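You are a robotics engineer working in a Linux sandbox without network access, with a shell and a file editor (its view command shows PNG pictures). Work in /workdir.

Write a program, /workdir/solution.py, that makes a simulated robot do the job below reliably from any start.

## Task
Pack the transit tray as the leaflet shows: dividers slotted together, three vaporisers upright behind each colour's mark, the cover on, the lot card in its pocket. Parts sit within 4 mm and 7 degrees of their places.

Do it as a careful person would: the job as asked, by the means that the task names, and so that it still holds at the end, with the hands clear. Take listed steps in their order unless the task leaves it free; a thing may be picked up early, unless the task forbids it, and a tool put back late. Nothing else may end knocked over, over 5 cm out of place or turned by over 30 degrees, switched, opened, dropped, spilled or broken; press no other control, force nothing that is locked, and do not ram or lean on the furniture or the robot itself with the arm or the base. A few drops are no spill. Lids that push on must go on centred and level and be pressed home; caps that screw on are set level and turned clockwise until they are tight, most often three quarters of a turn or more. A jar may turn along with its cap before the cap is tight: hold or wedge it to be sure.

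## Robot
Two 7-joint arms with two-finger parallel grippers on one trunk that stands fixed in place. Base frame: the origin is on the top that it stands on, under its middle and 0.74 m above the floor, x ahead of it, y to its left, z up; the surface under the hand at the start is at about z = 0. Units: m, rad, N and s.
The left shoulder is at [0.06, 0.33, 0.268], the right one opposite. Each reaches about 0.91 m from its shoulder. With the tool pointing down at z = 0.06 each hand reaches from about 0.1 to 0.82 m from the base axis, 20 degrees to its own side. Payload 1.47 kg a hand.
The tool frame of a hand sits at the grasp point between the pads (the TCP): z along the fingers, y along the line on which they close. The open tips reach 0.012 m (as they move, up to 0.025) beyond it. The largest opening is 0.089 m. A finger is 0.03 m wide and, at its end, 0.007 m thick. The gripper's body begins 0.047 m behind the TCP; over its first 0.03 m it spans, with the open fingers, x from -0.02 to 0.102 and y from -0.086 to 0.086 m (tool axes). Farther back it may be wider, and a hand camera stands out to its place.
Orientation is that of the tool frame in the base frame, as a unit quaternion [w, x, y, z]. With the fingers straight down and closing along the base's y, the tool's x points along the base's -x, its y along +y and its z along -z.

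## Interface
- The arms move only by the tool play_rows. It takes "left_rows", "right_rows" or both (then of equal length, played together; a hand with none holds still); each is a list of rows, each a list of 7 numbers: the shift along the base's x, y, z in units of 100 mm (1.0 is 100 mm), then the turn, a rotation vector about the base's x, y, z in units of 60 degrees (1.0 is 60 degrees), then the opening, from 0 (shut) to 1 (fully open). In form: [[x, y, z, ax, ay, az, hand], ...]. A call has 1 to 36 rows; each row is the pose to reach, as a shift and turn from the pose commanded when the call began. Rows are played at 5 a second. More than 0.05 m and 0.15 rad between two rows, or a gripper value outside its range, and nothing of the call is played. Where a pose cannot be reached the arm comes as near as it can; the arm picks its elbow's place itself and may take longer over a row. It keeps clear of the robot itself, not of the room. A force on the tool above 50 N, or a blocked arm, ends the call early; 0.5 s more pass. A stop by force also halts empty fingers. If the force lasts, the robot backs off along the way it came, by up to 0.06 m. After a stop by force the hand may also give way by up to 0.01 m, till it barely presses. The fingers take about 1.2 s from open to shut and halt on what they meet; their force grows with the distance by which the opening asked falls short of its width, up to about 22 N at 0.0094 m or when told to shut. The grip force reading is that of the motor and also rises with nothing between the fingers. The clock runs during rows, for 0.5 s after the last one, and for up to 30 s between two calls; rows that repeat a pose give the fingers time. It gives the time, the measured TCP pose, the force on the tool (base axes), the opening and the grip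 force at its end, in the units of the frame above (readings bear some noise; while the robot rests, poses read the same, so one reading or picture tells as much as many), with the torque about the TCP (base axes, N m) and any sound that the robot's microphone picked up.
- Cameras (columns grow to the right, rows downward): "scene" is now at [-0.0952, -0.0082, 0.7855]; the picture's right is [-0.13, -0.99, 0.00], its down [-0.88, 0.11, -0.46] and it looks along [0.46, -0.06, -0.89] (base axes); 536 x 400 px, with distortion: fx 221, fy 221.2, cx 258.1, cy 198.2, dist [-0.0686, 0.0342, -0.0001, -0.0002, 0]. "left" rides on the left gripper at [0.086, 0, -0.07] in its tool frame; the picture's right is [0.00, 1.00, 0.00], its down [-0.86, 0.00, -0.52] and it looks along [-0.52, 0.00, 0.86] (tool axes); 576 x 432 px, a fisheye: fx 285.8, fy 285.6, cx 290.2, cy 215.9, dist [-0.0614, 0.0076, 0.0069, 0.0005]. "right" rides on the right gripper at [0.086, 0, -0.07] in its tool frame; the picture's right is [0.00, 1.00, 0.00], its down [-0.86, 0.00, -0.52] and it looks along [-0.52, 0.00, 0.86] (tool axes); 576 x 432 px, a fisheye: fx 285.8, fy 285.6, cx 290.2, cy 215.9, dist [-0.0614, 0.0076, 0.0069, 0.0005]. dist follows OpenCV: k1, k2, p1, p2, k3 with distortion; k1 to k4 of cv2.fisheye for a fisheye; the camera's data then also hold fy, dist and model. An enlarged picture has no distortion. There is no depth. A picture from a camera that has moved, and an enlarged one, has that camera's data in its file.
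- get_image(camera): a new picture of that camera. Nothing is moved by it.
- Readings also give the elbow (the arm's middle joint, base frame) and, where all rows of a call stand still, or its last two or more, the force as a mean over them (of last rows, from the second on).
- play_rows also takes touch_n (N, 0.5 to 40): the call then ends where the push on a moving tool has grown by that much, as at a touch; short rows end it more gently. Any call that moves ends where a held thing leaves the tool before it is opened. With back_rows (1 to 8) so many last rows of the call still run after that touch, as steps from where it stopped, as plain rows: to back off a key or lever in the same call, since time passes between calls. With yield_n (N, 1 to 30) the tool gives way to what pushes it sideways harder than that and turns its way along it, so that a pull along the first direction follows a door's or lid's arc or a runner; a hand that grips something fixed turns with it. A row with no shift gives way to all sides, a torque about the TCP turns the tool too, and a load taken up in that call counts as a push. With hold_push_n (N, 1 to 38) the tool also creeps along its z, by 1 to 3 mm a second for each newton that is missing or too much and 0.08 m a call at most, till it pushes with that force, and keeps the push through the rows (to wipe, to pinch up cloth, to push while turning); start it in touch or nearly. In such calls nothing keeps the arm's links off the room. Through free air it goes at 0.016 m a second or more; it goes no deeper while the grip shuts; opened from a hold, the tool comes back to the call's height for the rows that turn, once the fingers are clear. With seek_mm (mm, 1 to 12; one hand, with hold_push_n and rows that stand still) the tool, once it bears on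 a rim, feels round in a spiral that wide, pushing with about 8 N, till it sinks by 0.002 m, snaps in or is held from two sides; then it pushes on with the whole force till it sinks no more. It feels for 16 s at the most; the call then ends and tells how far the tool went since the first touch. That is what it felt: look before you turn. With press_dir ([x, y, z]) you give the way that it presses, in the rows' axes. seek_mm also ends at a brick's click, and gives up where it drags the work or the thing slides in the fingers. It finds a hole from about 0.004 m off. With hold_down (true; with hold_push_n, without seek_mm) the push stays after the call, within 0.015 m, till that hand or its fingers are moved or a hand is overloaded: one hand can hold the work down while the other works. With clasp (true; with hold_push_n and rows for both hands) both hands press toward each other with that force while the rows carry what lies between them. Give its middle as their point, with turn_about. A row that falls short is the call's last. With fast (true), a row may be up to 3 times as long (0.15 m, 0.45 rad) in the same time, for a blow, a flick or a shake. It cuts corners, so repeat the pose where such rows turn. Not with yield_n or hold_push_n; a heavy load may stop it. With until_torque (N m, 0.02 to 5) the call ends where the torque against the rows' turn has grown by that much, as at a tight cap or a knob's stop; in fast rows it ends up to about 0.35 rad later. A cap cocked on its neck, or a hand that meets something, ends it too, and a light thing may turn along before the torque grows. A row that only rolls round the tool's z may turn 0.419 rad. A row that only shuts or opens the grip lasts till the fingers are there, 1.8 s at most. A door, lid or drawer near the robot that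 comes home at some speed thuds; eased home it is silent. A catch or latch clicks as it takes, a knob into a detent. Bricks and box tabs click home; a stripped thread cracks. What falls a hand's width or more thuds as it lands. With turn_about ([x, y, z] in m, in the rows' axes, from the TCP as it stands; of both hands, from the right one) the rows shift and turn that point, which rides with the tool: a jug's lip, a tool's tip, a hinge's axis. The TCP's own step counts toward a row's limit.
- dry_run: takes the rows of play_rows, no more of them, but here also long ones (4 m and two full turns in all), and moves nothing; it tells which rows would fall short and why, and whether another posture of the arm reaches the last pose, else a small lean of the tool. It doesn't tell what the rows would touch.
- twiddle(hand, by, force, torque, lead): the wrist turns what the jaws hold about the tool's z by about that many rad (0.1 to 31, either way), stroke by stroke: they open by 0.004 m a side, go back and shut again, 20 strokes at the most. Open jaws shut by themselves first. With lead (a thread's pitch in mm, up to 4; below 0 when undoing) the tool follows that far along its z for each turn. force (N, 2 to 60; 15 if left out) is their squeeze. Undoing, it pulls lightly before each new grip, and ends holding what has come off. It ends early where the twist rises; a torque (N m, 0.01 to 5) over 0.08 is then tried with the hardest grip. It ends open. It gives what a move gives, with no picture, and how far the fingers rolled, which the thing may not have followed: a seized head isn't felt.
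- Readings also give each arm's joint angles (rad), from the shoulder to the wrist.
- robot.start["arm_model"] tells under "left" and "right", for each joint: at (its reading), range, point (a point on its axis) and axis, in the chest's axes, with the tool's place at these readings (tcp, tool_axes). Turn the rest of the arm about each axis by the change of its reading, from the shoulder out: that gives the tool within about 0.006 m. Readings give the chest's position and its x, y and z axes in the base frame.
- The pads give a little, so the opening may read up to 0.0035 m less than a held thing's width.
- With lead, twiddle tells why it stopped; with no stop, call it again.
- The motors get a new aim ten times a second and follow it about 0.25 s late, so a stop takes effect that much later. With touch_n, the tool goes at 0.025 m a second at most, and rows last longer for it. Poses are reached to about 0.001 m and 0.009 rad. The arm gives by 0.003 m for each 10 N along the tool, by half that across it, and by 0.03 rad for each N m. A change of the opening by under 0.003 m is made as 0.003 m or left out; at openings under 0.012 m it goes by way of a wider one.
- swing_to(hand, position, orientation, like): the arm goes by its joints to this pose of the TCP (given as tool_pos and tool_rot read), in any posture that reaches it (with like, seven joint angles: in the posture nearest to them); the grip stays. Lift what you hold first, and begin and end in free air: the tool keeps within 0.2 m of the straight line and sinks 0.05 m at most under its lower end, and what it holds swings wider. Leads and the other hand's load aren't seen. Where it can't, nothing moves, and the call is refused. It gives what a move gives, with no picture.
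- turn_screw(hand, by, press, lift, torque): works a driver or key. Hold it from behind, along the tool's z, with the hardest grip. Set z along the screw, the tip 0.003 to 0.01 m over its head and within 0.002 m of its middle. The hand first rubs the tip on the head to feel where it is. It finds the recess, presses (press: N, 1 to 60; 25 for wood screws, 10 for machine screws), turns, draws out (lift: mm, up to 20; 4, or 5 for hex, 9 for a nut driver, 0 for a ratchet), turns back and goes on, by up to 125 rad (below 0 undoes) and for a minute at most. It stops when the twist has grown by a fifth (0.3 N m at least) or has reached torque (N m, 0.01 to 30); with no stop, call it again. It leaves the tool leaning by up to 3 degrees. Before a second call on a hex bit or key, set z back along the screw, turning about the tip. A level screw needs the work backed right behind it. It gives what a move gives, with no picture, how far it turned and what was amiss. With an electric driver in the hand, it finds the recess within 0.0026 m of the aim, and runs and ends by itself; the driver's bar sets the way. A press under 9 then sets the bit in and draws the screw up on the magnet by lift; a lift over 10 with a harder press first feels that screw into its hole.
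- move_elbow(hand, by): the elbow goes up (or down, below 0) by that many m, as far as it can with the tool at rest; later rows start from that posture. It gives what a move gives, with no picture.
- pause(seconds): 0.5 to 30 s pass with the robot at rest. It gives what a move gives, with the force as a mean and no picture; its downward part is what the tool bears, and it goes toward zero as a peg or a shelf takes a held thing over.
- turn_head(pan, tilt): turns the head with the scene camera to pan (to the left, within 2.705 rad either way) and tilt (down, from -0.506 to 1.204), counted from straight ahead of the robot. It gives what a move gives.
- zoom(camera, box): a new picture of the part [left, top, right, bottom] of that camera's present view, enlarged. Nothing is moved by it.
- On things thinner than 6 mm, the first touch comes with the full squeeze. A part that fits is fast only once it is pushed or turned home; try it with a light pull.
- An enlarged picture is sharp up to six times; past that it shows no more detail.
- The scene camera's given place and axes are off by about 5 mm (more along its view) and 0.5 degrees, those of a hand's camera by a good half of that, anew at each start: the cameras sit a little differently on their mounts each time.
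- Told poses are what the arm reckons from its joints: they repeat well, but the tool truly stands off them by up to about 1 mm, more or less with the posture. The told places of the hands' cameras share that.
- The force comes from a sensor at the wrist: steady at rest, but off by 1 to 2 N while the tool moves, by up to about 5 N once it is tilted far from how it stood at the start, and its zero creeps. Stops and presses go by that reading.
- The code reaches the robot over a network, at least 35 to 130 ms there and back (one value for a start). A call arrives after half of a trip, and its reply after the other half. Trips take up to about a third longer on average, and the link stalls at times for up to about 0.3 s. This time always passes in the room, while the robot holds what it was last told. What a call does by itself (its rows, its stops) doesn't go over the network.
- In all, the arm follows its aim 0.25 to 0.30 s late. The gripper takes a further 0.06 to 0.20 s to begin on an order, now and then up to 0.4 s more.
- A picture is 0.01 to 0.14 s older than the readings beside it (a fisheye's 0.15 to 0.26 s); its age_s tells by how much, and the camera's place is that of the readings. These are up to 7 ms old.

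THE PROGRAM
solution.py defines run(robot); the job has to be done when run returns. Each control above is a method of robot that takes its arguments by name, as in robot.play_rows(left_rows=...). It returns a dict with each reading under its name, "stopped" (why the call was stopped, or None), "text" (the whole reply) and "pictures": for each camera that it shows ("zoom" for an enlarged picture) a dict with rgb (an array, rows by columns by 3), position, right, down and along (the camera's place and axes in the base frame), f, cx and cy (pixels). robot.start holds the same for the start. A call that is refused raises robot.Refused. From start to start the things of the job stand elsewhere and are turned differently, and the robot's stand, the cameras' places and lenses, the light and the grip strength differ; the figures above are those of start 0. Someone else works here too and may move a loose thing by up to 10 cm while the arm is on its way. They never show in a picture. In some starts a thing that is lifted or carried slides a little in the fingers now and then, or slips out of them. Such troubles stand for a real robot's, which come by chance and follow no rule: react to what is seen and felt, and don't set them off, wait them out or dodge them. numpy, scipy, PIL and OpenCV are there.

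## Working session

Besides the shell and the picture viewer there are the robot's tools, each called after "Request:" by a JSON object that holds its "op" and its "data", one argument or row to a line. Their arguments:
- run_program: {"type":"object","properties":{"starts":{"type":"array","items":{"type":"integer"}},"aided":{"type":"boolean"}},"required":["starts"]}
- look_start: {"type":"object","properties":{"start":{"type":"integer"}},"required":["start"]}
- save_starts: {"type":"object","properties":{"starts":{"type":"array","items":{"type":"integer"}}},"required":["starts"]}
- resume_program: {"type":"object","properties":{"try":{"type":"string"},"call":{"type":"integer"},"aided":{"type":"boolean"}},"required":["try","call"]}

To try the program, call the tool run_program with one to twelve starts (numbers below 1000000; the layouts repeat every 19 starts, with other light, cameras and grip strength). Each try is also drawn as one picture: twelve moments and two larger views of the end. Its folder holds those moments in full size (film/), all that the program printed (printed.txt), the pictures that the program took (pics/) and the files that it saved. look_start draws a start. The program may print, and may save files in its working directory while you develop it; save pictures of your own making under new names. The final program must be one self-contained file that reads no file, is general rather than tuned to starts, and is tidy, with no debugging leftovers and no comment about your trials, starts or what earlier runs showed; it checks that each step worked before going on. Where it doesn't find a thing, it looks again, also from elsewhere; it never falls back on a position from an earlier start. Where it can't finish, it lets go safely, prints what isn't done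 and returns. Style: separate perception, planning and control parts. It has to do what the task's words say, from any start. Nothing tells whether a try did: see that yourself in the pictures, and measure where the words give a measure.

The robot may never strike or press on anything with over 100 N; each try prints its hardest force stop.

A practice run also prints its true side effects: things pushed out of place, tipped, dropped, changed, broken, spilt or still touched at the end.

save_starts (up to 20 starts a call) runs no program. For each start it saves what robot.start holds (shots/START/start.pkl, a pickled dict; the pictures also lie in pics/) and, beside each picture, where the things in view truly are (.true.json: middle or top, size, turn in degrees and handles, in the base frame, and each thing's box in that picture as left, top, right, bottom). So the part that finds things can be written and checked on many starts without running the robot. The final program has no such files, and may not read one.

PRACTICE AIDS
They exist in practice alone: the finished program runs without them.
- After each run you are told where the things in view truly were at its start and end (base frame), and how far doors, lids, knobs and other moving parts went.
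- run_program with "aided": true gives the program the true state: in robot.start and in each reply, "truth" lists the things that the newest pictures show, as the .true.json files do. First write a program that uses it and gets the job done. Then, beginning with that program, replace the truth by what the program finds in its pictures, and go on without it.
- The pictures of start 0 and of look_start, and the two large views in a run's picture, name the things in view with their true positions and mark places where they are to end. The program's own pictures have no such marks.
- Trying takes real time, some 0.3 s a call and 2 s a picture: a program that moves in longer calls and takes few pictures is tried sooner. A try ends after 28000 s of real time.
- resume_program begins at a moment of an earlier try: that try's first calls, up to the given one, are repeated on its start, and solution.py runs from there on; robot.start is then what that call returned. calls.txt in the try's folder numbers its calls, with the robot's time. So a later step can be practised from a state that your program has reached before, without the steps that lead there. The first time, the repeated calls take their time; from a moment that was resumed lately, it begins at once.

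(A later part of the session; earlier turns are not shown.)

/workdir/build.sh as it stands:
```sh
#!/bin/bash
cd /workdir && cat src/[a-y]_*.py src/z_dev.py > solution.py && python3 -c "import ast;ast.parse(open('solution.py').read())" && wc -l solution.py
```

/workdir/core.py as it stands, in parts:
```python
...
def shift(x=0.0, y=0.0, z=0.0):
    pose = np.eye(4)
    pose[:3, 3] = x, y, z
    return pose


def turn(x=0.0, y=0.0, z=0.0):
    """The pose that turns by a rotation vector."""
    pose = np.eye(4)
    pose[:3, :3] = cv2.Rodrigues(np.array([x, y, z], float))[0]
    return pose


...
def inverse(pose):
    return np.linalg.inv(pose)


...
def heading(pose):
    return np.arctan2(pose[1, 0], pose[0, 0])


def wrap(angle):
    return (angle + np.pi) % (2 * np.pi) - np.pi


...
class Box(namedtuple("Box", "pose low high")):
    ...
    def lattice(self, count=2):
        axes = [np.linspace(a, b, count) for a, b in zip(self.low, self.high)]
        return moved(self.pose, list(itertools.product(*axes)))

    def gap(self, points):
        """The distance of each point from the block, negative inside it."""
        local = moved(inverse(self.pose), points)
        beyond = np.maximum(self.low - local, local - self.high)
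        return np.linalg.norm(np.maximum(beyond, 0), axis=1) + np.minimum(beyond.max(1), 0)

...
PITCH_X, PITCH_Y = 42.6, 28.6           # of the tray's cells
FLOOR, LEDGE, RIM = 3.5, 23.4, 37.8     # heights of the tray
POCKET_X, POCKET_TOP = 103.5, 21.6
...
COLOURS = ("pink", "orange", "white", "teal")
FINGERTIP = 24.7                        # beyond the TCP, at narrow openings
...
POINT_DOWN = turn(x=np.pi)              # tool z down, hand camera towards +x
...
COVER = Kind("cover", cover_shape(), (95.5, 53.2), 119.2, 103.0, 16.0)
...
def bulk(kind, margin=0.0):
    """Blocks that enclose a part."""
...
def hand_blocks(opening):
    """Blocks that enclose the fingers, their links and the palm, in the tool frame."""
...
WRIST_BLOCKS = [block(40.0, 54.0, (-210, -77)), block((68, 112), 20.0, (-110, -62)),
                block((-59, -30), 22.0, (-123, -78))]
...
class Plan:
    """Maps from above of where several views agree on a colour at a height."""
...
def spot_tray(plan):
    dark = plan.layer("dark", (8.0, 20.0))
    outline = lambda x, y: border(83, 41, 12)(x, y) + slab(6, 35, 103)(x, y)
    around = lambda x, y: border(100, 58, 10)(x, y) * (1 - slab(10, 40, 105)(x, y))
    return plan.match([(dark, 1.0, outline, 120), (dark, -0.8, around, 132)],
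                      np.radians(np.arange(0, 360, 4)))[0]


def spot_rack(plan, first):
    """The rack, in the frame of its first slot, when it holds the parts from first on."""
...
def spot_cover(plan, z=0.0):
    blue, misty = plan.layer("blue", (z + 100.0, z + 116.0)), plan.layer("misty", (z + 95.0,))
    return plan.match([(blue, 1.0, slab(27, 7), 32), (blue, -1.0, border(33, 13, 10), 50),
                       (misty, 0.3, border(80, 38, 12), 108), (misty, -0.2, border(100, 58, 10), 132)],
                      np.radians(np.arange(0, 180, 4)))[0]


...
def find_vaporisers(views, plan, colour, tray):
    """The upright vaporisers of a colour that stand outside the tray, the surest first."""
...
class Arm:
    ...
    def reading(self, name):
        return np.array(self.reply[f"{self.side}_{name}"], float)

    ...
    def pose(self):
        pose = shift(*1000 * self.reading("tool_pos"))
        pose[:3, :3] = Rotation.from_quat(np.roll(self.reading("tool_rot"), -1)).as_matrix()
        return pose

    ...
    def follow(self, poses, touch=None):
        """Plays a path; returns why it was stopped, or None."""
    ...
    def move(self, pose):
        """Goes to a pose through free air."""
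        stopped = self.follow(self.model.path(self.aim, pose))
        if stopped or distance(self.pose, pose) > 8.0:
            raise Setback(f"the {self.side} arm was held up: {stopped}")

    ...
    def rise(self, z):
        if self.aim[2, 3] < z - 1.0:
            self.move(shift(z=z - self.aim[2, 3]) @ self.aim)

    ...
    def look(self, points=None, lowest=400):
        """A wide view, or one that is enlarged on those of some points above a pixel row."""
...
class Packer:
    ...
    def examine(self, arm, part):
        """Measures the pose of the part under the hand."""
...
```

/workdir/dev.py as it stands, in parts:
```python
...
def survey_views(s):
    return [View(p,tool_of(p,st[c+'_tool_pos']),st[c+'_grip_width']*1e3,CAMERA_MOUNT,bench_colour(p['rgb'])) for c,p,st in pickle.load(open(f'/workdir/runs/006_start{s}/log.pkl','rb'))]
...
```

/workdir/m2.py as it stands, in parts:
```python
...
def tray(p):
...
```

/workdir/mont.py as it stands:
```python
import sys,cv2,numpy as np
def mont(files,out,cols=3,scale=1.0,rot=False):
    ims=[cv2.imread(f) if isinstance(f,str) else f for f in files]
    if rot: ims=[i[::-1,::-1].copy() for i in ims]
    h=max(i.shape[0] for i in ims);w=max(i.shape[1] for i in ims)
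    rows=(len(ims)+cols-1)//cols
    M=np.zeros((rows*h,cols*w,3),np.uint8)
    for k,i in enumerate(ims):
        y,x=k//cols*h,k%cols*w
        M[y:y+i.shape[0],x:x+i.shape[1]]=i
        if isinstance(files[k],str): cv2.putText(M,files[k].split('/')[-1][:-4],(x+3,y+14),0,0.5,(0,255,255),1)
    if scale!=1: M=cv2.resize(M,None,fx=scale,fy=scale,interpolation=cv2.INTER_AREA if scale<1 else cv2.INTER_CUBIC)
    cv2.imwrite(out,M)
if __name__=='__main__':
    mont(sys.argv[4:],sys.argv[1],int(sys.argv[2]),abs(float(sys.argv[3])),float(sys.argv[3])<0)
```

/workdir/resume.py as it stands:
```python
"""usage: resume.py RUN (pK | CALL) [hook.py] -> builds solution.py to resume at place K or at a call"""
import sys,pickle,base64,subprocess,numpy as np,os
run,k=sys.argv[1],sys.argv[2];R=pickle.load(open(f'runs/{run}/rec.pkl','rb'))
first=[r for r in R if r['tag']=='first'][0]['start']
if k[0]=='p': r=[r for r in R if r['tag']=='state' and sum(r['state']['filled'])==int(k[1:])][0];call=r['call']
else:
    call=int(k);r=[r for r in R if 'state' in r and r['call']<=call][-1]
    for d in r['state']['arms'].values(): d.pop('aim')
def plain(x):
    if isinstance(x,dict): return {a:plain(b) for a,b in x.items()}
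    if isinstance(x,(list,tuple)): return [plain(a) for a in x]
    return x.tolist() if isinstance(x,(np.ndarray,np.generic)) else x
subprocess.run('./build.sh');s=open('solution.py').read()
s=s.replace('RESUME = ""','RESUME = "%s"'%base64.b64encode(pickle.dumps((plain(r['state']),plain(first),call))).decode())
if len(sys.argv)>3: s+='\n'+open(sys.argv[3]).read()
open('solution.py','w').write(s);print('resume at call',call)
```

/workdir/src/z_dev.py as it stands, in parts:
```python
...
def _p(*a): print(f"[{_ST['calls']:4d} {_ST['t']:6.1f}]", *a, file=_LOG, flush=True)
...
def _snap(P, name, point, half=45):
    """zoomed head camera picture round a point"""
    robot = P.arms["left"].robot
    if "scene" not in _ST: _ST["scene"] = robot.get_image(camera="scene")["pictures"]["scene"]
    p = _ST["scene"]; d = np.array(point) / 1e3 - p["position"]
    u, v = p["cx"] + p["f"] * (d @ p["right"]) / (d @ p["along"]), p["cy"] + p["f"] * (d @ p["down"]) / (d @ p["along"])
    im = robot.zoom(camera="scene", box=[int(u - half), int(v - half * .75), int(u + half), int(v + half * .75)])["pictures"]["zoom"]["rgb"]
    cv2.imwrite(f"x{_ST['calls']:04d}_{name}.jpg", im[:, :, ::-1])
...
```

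View /workdir/v/a.png

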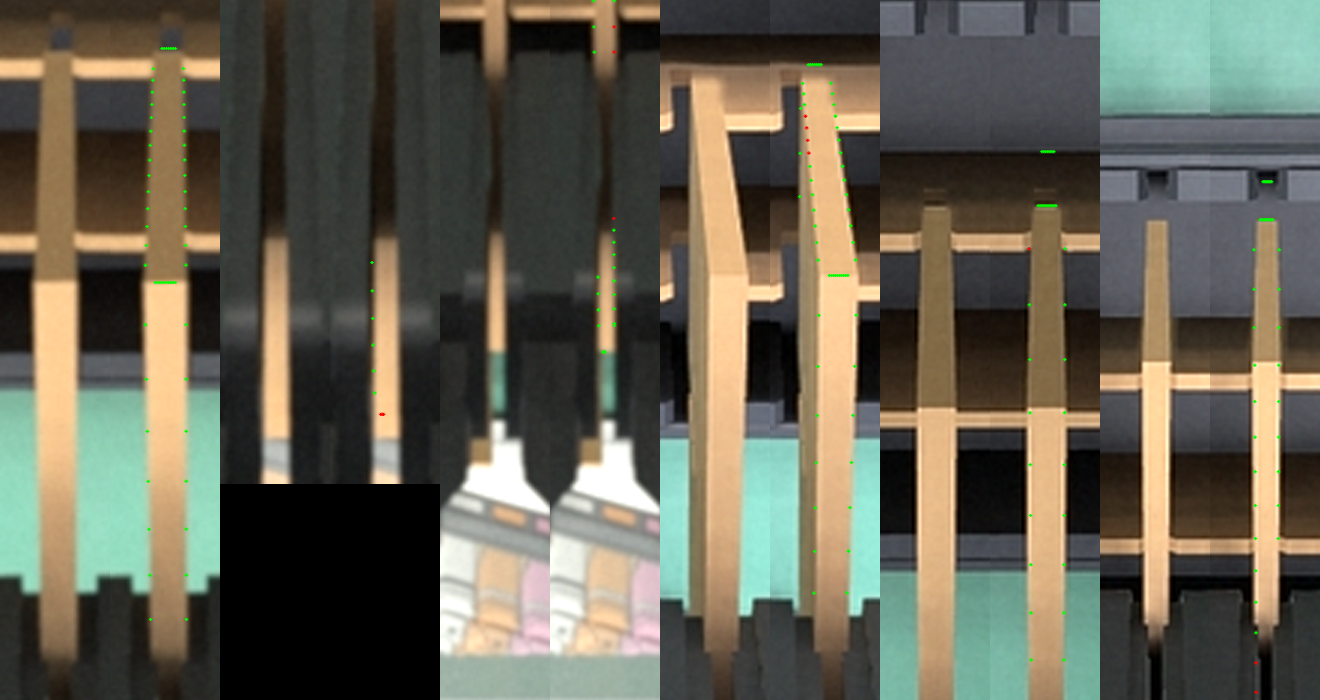

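```bash
cd /workdir && cat > h2.py <<'EOF'
def RESUME_HOOK(P):
    arm=P.arms['right'];sc=P.scene;c=sc.tray[:3,3]+(0,0,30)
    part=sc.loose[0];part.pose=P.examine(arm,part)
    grip=shift(z=18+FINGERTIP)@POINT_DOWN
    if abs(wrap(heading(part.pose@grip)-heading(arm.aim)))>1.5: grip=turn(z=np.pi)@grip
    hold=inverse(grip);grasp=part.pose@grip
    arm.move(shift(z=50)@grasp);arm.move(grasp);arm.grip(0.);_p('grip',arm.width,arm.reading('grasp_force'))
    arm.move(shift(z=70)@grasp)
    rel=sc.tray@shift(0,PITCH_Y/2,0)
    if abs(wrap(heading(rel@grip)-heading(arm.aim)))>1.5: rel=rel@turn(z=np.pi)
    def at(x,y,z,p=0.): return rel@shift(x,y,z)@turn(y=p)@grip
    def log(t): arm.reply=arm.robot.pause(seconds=0.5);_p(t,(inverse(rel)@arm.pose@hold)[:3,3],arm.reading('force'),arm.reading('wrist_torque')*100)
    arm.move(at(0,0,74));arm.move(at(-2.5,0,RIM+3));log('above')
    cv2.imwrite('x_hand0.jpg',arm.look().rgb[:,:,::-1])
    for z in (1,0,-1,-2,-3,-4,-6,-8):
        arm.follow([at(-2.5,0,RIM+z)]);log('catch %d'%z)
    _snap(P,'caught',c)
    cv2.imwrite('x_hand1.jpg',arm.look().rgb[:,:,::-1])
    arm.move(at(-2.5,0,RIM+22));y=-7
    arm.move(at(0,y,RIM+22));arm.move(at(0,y,RIM+12))
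    for z in (9,7,5,3,2,1,0,-1,-2,-3):
        arm.follow([at(0,y,RIM+z)]);log('level %d'%z)
    _snap(P,'level',c)
    arm.move(at(0,y,RIM+8));p=np.radians(2.2)
    arm.move(at(-1.5,0,RIM+8,p));log('tilted')
    z=RIM+0.8-87.9*p
    arm.move(at(-1.5,0,z,p));log('toe in')
    arm.follow([at(x,0,z,p) for x in(-.5,.5,1.5,1.5)]);log('slid')
    arm.follow([at(1.5+.4*t,0,z-87.9*p*t,p*(1-t)) for t in(.25,.5,.75,1,1)]);log('heel in')
    _snap(P,'heel',c)
    s=arm.follow([at(1.6,0,z) for z in np.linspace(RIM-10,FLOOR-2,12)],10.);log('down %s'%bool(s))
    arm.grip(9.);arm.rise(150)
    _snap(P,'done',c)
EOF
python3 resume.py 010_start19 103 h2.py
```

```text
1619 solution.py
resume at call 103
```

Request:
{"op": "resume_program", "data": {
  "try": "010_start19",
  "call": 103
}}

```text
start 19: the program ran to its end; ended at 251 s after 70 calls; force stops 0; side effects: none; picture: runs/012_start19/film.png
truly, at the start (base frame, m): transit tray middle [0.286, -0.068, 0.019], turned -86.0 degrees; long divider middle [0.379, -0.056, 0.027], turned -91.0 degrees; long divider middle [0.403, -0.057, 0.027], turned -91.0 degrees; short divider middle [0.427, -0.057, 0.027], turned -91.0 degrees; short divider middle [0.451, -0.057, 0.027], turned -91.0 degrees; short divider middle [0.475, -0.057, 0.027], turned -91.0 degrees; lot card middle [0.499, -0.058, 0.03], turned -91.0 degrees; pink vaporiser middle [0.5, 0.184, 0.055], turned -63.0 degrees; pink vaporiser middle [0.354, 0.175, 0.055], turned -67.0 degrees; pink vaporiser middle [0.12, 0.176, 0.055], turned -114.0 degrees; orange vaporiser middle [0.431, 0.159, 0.055], turned -120.0 degrees; orange vaporiser middle [0.13, 0.044, 0.055], turned -59.0 degrees; orange vaporiser middle [0.127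, 0.111, 0.055], turned 14.0 degrees; white vaporiser middle [0.217, 0.146, 0.055], turned -90.0 degrees; white vaporiser middle [0.492, 0.028, 0.055], turned -108.0 degrees; white vaporiser middle [0.473, 0.094, 0.055], turned -88.0 degrees
truly, at the end (base frame, m): transit tray middle [0.286, -0.07, 0.019], turned -86.0 degrees; long divider middle [0.3, -0.063, 0.027], turned -86.0 degrees; long divider middle [0.403, -0.057, 0.027], turned -91.0 degrees; short divider middle [0.427, -0.057, 0.027], turned -91.0 degrees; short divider middle [0.451, -0.057, 0.027], turned -91.0 degrees; short divider middle [0.475, -0.057, 0.027], turned -91.0 degrees; lot card middle [0.499, -0.058, 0.03], turned -91.0 degrees; pink vaporiser middle [0.5, 0.184, 0.055], turned -63.0 degrees; pink vaporiser middle [0.354, 0.175, 0.055], turned -67.0 degrees; pink vaporiser middle [0.12, 0.176, 0.055], turned -114.0 degrees; orange vaporiser middle [0.431, 0.159, 0.055], turned -120.0 degrees; orange vaporiser middle [0.13, 0.044, 0.055], turned -59.0 degrees; orange vaporiser middle [0.127, 0.111, 0.055], turned 14.0 degrees; white vaporiser middle [0.217, 0.146, 0.055], turned -90.0 degrees; white vaporiser middle [0.492, 0.028, 0.055], turned -108.0 degrees; white vaporiser middle [0.473, 0.094, 0.055], turned -88.0 degrees
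```

```bash
cd /workdir; cat runs/012_start19/log.txt; python3 - <<'EOF'
import cv2,numpy as np,glob
d='runs/012_start19/'
a=[cv2.imread(f)[80:330,90:500] for f in sorted(glob.glob(d+'x0*.jpg'))]
h=[cv2.resize(cv2.imread(d+f'x_hand{k}.jpg')[150:432,260:320],None,fx=1.775,fy=1.775)[:500] for k in (0,1)]
cv2.imwrite('v/a.png',np.hstack([np.vstack([np.hstack(a[:2]),np.hstack(a[2:])])]+h))
EOF
```

```text
[ 105  184.1] examine  long divider [379.2 -57.2 -90.4] moved [-0.9 -1.8  1.6] q 0.88
[ 108  188.4] grip 2.4 16.7
[ 112  193.5] above [-2.9 -0.1 40.9] [0.1 0.1 0. ] [-3.  1.  3.]
[ 116  196.6] catch 1 [-2.9 -0.  38.6] [ 0.4 -0.4 -0.1] [5. 6. 2.]
[ 118  198.4] catch 0 [-3.1 -0.2 37.8] [ 0.  -0.3 -0.5] [3. 0. 2.]
[ 120  200.3] catch -1 [-3.  -0.2 36.9] [ 0.2 -0.4  0.4] [0. 1. 2.]
[ 122  202.2] catch -2 [-3.1 -0.2 36.6] [ 0.5 -1.4  2.3] [10.  7.  1.]
[ 124  204.1] catch -3 [-3.1 -0.1 36.4] [ 0.3 -1.6  2.7] [13.  7.  3.]
[ 126  206.0] catch -4 [-2.5  0.  33.3] [-0.2 -2.9  3.8] [13.  2.  1.]
[ 128  207.9] catch -6 [-1.5 -0.1 29.5] [-0.3 -3.1  3.4] [23. -5.  1.]
[ 130  209.8] catch -8 [-1.5  0.1 28.9] [-0.2 -4.   3.5] [22. -5.  1.]
[ 139  216.2] level 9 [-0.7 -6.2 46.7] [ 0.2  0.  -0.4] [-1.  3.  1.]
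[ 141  218.1] level 7 [-0.8 -6.2 44.8] [ 0.  -0.1 -0.4] [0. 1. 2.]
[ 143  220.0] level 5 [-1.1 -5.9 43.9] [0.1 1.  1.7] [-9.  3.  2.]
[ 145  221.9] level 3 [-1.3 -6.2 42.4] [-0.1  4.4  4.3] [-20.   1.   3.]
[ 147  223.8] level 2 [-1.4 -6.8 40.9] [0.7 6.4 4.9] [-9. -5. 13.]
[ 149  225.7] level 1 [ 3.4 -8.3 36.1] [0.3 0.9 3.5] [-19.   5.   2.]
[ 151  227.5] level 0 [ 1.7 -8.2 37.1] [-0.7 -2.5  2.7] [-19.   3.   2.]
[ 153  229.4] level -1 [-1.5 -6.2 36.8] [-0.4 -0.7  2.8] [-2.  5.  4.]
[ 155  231.3] level -2 [-4.  -5.5 36.2] [ 0.  -0.7  3.2] [18. -2.  2.]
[ 157  233.2] level -3 [-3.2 -5.2 36.4] [-1.   4.4  4.2] [39. -2. -1.]
[ 161  236.4] tilted [-1.2  0.5 45.9] [-0.2 -0.4 -0.1] [ 6. -2.  2.]
[ 163  238.5] toe in [-1.   0.1 35.5] [-0.9 -0.4 -0.3] [ 4. 11. -9.]
[ 165  240.9] slid [ 1.1  0.5 35.8] [-0.8  2.  -0.1] [10. 15. -9.]
[ 167  243.6] heel in [ 1.7  0.3 32.4] [-0.5  0.2 -0.2] [ 9.  3. -3.]
[ 170  247.8] down False [ 1.6 -0.1  3. ] [-0.4  0.3  1.9] [-12.  -2.  -1.]
[ 173  250.4] end; real 137 s
```

View /workdir/v/a.png

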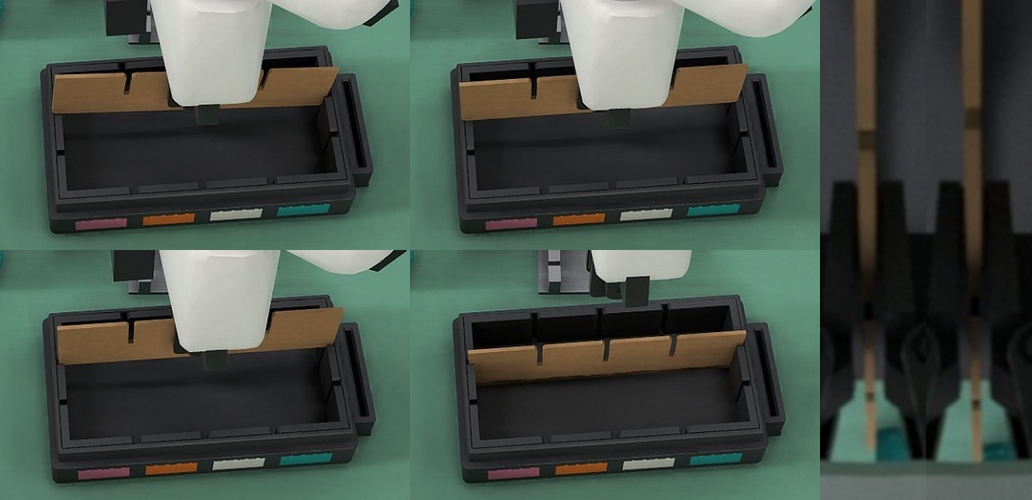

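```bash
cd /workdir && grep "refused" runs/010*/log.txt | cut -c1-330; cat > t18.py <<'EOF'
from dev import *
import resource
m=lambda:resource.getrusage(0).ru_maxrss//1024
print(m());V=survey_views(0);print(m());P=Plan(V);t=spot_tray(P)[1];spot_rack(P,0);spot_cover(P);print(m())
for c in COLOURS: find_vaporisers(V,P,c,t)
print(m())
EOF
python3 t18.py; python3 - <<'EOF'
import pickle,numpy as np
np.set_printoptions(precision=2,suppress=True,linewidth=200)
st=pickle.load(open('/workdir/shots/0/start.pkl','rb'));m=st['arm_model']['right']
print(np.array(m['range']).T);print(np.array(m['point']).T)
EOF
```

```text
runs/010_start22/log.txt:[ 227  425.3] refused left cost 0.0 w 10.6 grasp [366.2 170.4 -72.2] tilt 0 left hand would fall short: row 6, 7, 8 (row 6: the arm would meet the other arm; short by 0.028 m and 0.07 rad; another posture of the arm reaches the last pose)
runs/010_start22/log.txt:[ 253  479.8] refused left cost 0.3 w 10.6 grasp [ 447.5  268.8 -119.8] tilt 0 left hand would fall short: row 7, 8, 9 (row 7: the arm would meet the other arm; short by 0.029 m and 0.0 rad; another posture of the arm reaches the last pose)
runs/010_start28/log.txt:[ 529 1058.7] refused left cost 0.8 w 10.6 grasp [ 202.1  242.5 -131.9] tilt 0 left hand would fall short: row 7, 8 (row 7: the arm would meet the other arm; short by 0.008 m and 0.0 rad; another posture of the arm reaches the last pose)
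runs/010_start28/log.txt:[ 534 1068.0] refused left cost 0.8 w 10.6 grasp [202.1 242.5  48.1] tilt 0 left hand would fall short: row 10, 11 (row 10: the arm would meet the other arm; short by 0.009 m and 0.0 rad; another posture of the arm reaches the last pose)
91
128
329
518
[[-3.05 -2.02 -3.05 -0.05 -3.05 -1.66 -3.05]
 [ 3.05  2.06  3.05  3.16  3.05  3.11  3.05]]
[[ 0.06  0.06  0.    0.04  0.32  0.32  0.38]
 [-0.33 -0.33 -0.39 -0.36 -0.15 -0.15 -0.1 ]
 [ 0.    0.    0.28  0.3   0.28  0.28  0.18]]
```

View /workdir/runs/010_start22/film.png

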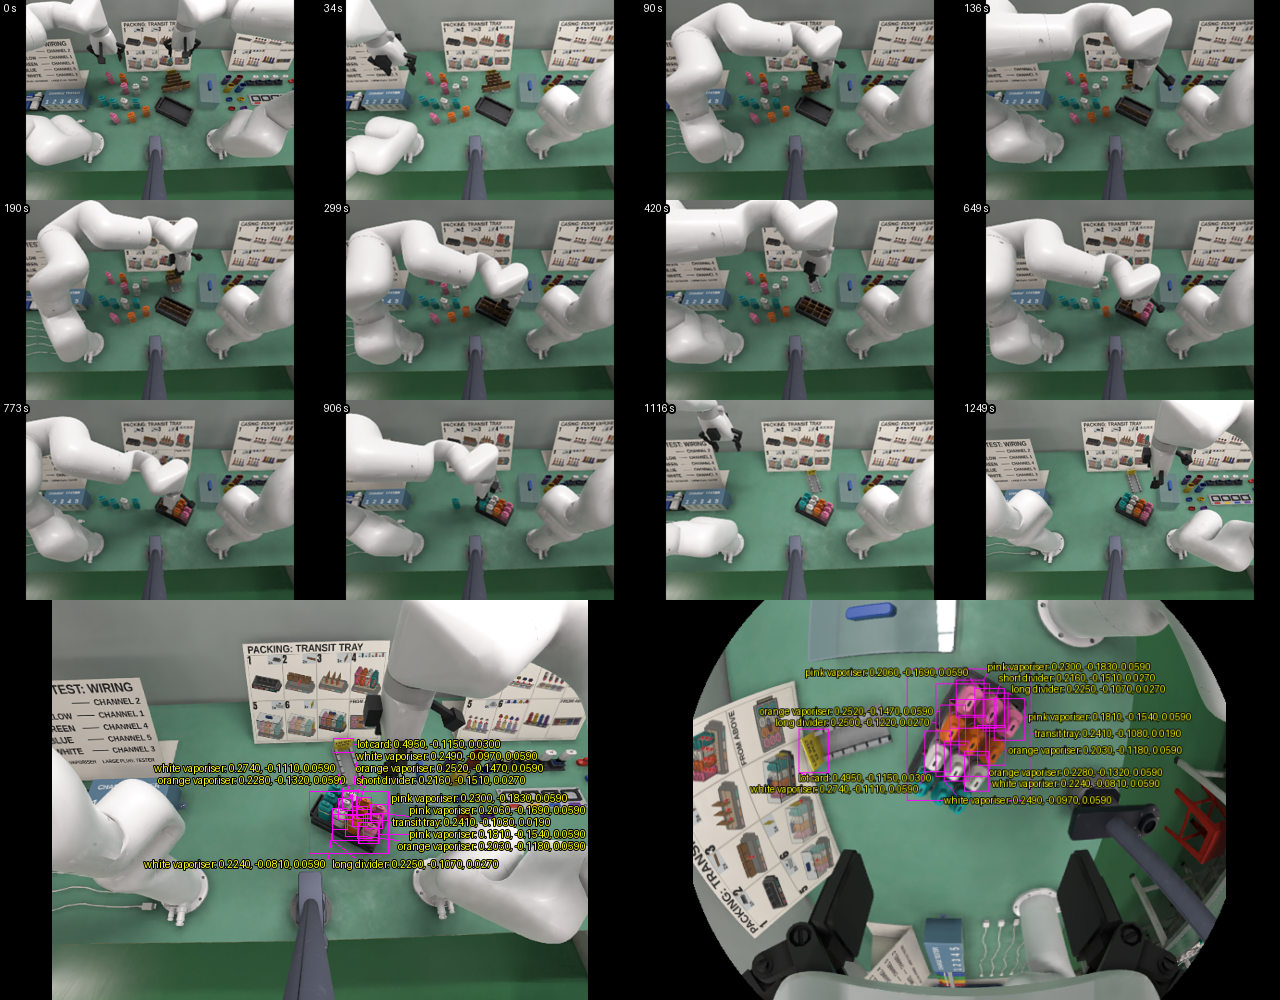

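```bash
cd /workdir && tail -18 runs/010_start19/log.txt | cut -c1-140; cat > t19.py <<'EOF'
from dev import *
cov=[b.at(shift(z=LEDGE)) for b in bulk(COVER)]
for lean in (14,18,22):
  for depth in (7,12,16,20):
    rel=shift(POCKET_X-0.7,0,16.)@turn(y=np.radians(lean))@turn(z=np.pi/2);g=shift(z=52-depth+FINGERTIP)@POINT_DOWN
    o=[]
    for op in (2.4,8.4):
        hand=[b.at(rel@g) for b in hand_blocks(op)+WRIST_BLOCKS]
        o.append(min(c.gap(np.vstack([b.lattice(15) for b in hand])).min() for c in cov))
    print(lean,depth,np.round(o,1),end=' | ')
  print()
EOF
python3 t19.py; python3 mont.py v/a.png 3 0.75 $(ls runs/010_start19/o07*.jpg | tail -7 | head -6)
```

```text
[ 703 1309.0] ===== cover
[ 709 1320.8] route right cost 0.6 w 16.0 grasp [ 280.  -282.5  -20. ] tilt 0 
[ 712 1323.8] examine  cover [ 281.1 -284.7  162.2] moved [ 1.1 -2.2  2.2] q 0.80
[ 715 1331.0] gripped 15.9 20.2 [-0.1 -1.   0.5]
[ 719 1339.5] sight hold [0.5 0.  0.4 0.  0.1 0. ] q 0.53 tray [0.5 0.  0.4] q 0.57
[ 721 1349.1] lowered True 1.0 [-0.1 -0.2 -2.1] 15.9 dither 0 0
[ 725 1353.1] confirm [-0.6  0.4  0.3] q 0.60
[ 725 1353.1] ===== lot card
[ 730 1362.5] route right cost 0.3 w 2.4 grasp [500. -55. -92.] tilt 0 
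[ 733 1365.8] examine  lot card [498.3 -57.1 -90.3] moved [-1.7 -2.1  1.7] q 0.91
[ 736 1375.4] gripped 2.4 16.2 [-0.2 -0.3  0.7]
[ 740 1383.8] sight hold [ 0.2  0.   0.   0.  -0.1 -0. ] q 0.99 tray [-1.1 -0.3  0.2] q 0.58
[ 742 1392.5] lowered False 0.4 [ 1.1 -0.9 -0.1] 2.4 dither 0 0
[ 751 1405.4] card
[ 753 1413.2] tipped False [-0.1 -0.3  0.3]
[ 757 1421.4] pressed True -0.1 [-0.4 -0.4  0.8]
[ 761 1425.4] confirm [-0.3 -0.3  0.2] q 0.98
[ 762 1428.2] end; real 2463 s
14 7 [-3.4 -3.5] | 14 12 [-7.3 -7.5] | 14 16 [-10.7 -10.5] | 14 20 [-14.2 -14.4] | 
18 7 [-1.2 -0.7] | 18 12 [-5.3 -5.5] | 18 16 [-8.  -8.2] | 18 20 [-11.8 -11.5] | 
22 7 [1.4 1.2] | 22 12 [-2.4 -2.1] | 22 16 [-5.6 -5.8] | 22 20 [-8.7 -8.2] | 
```

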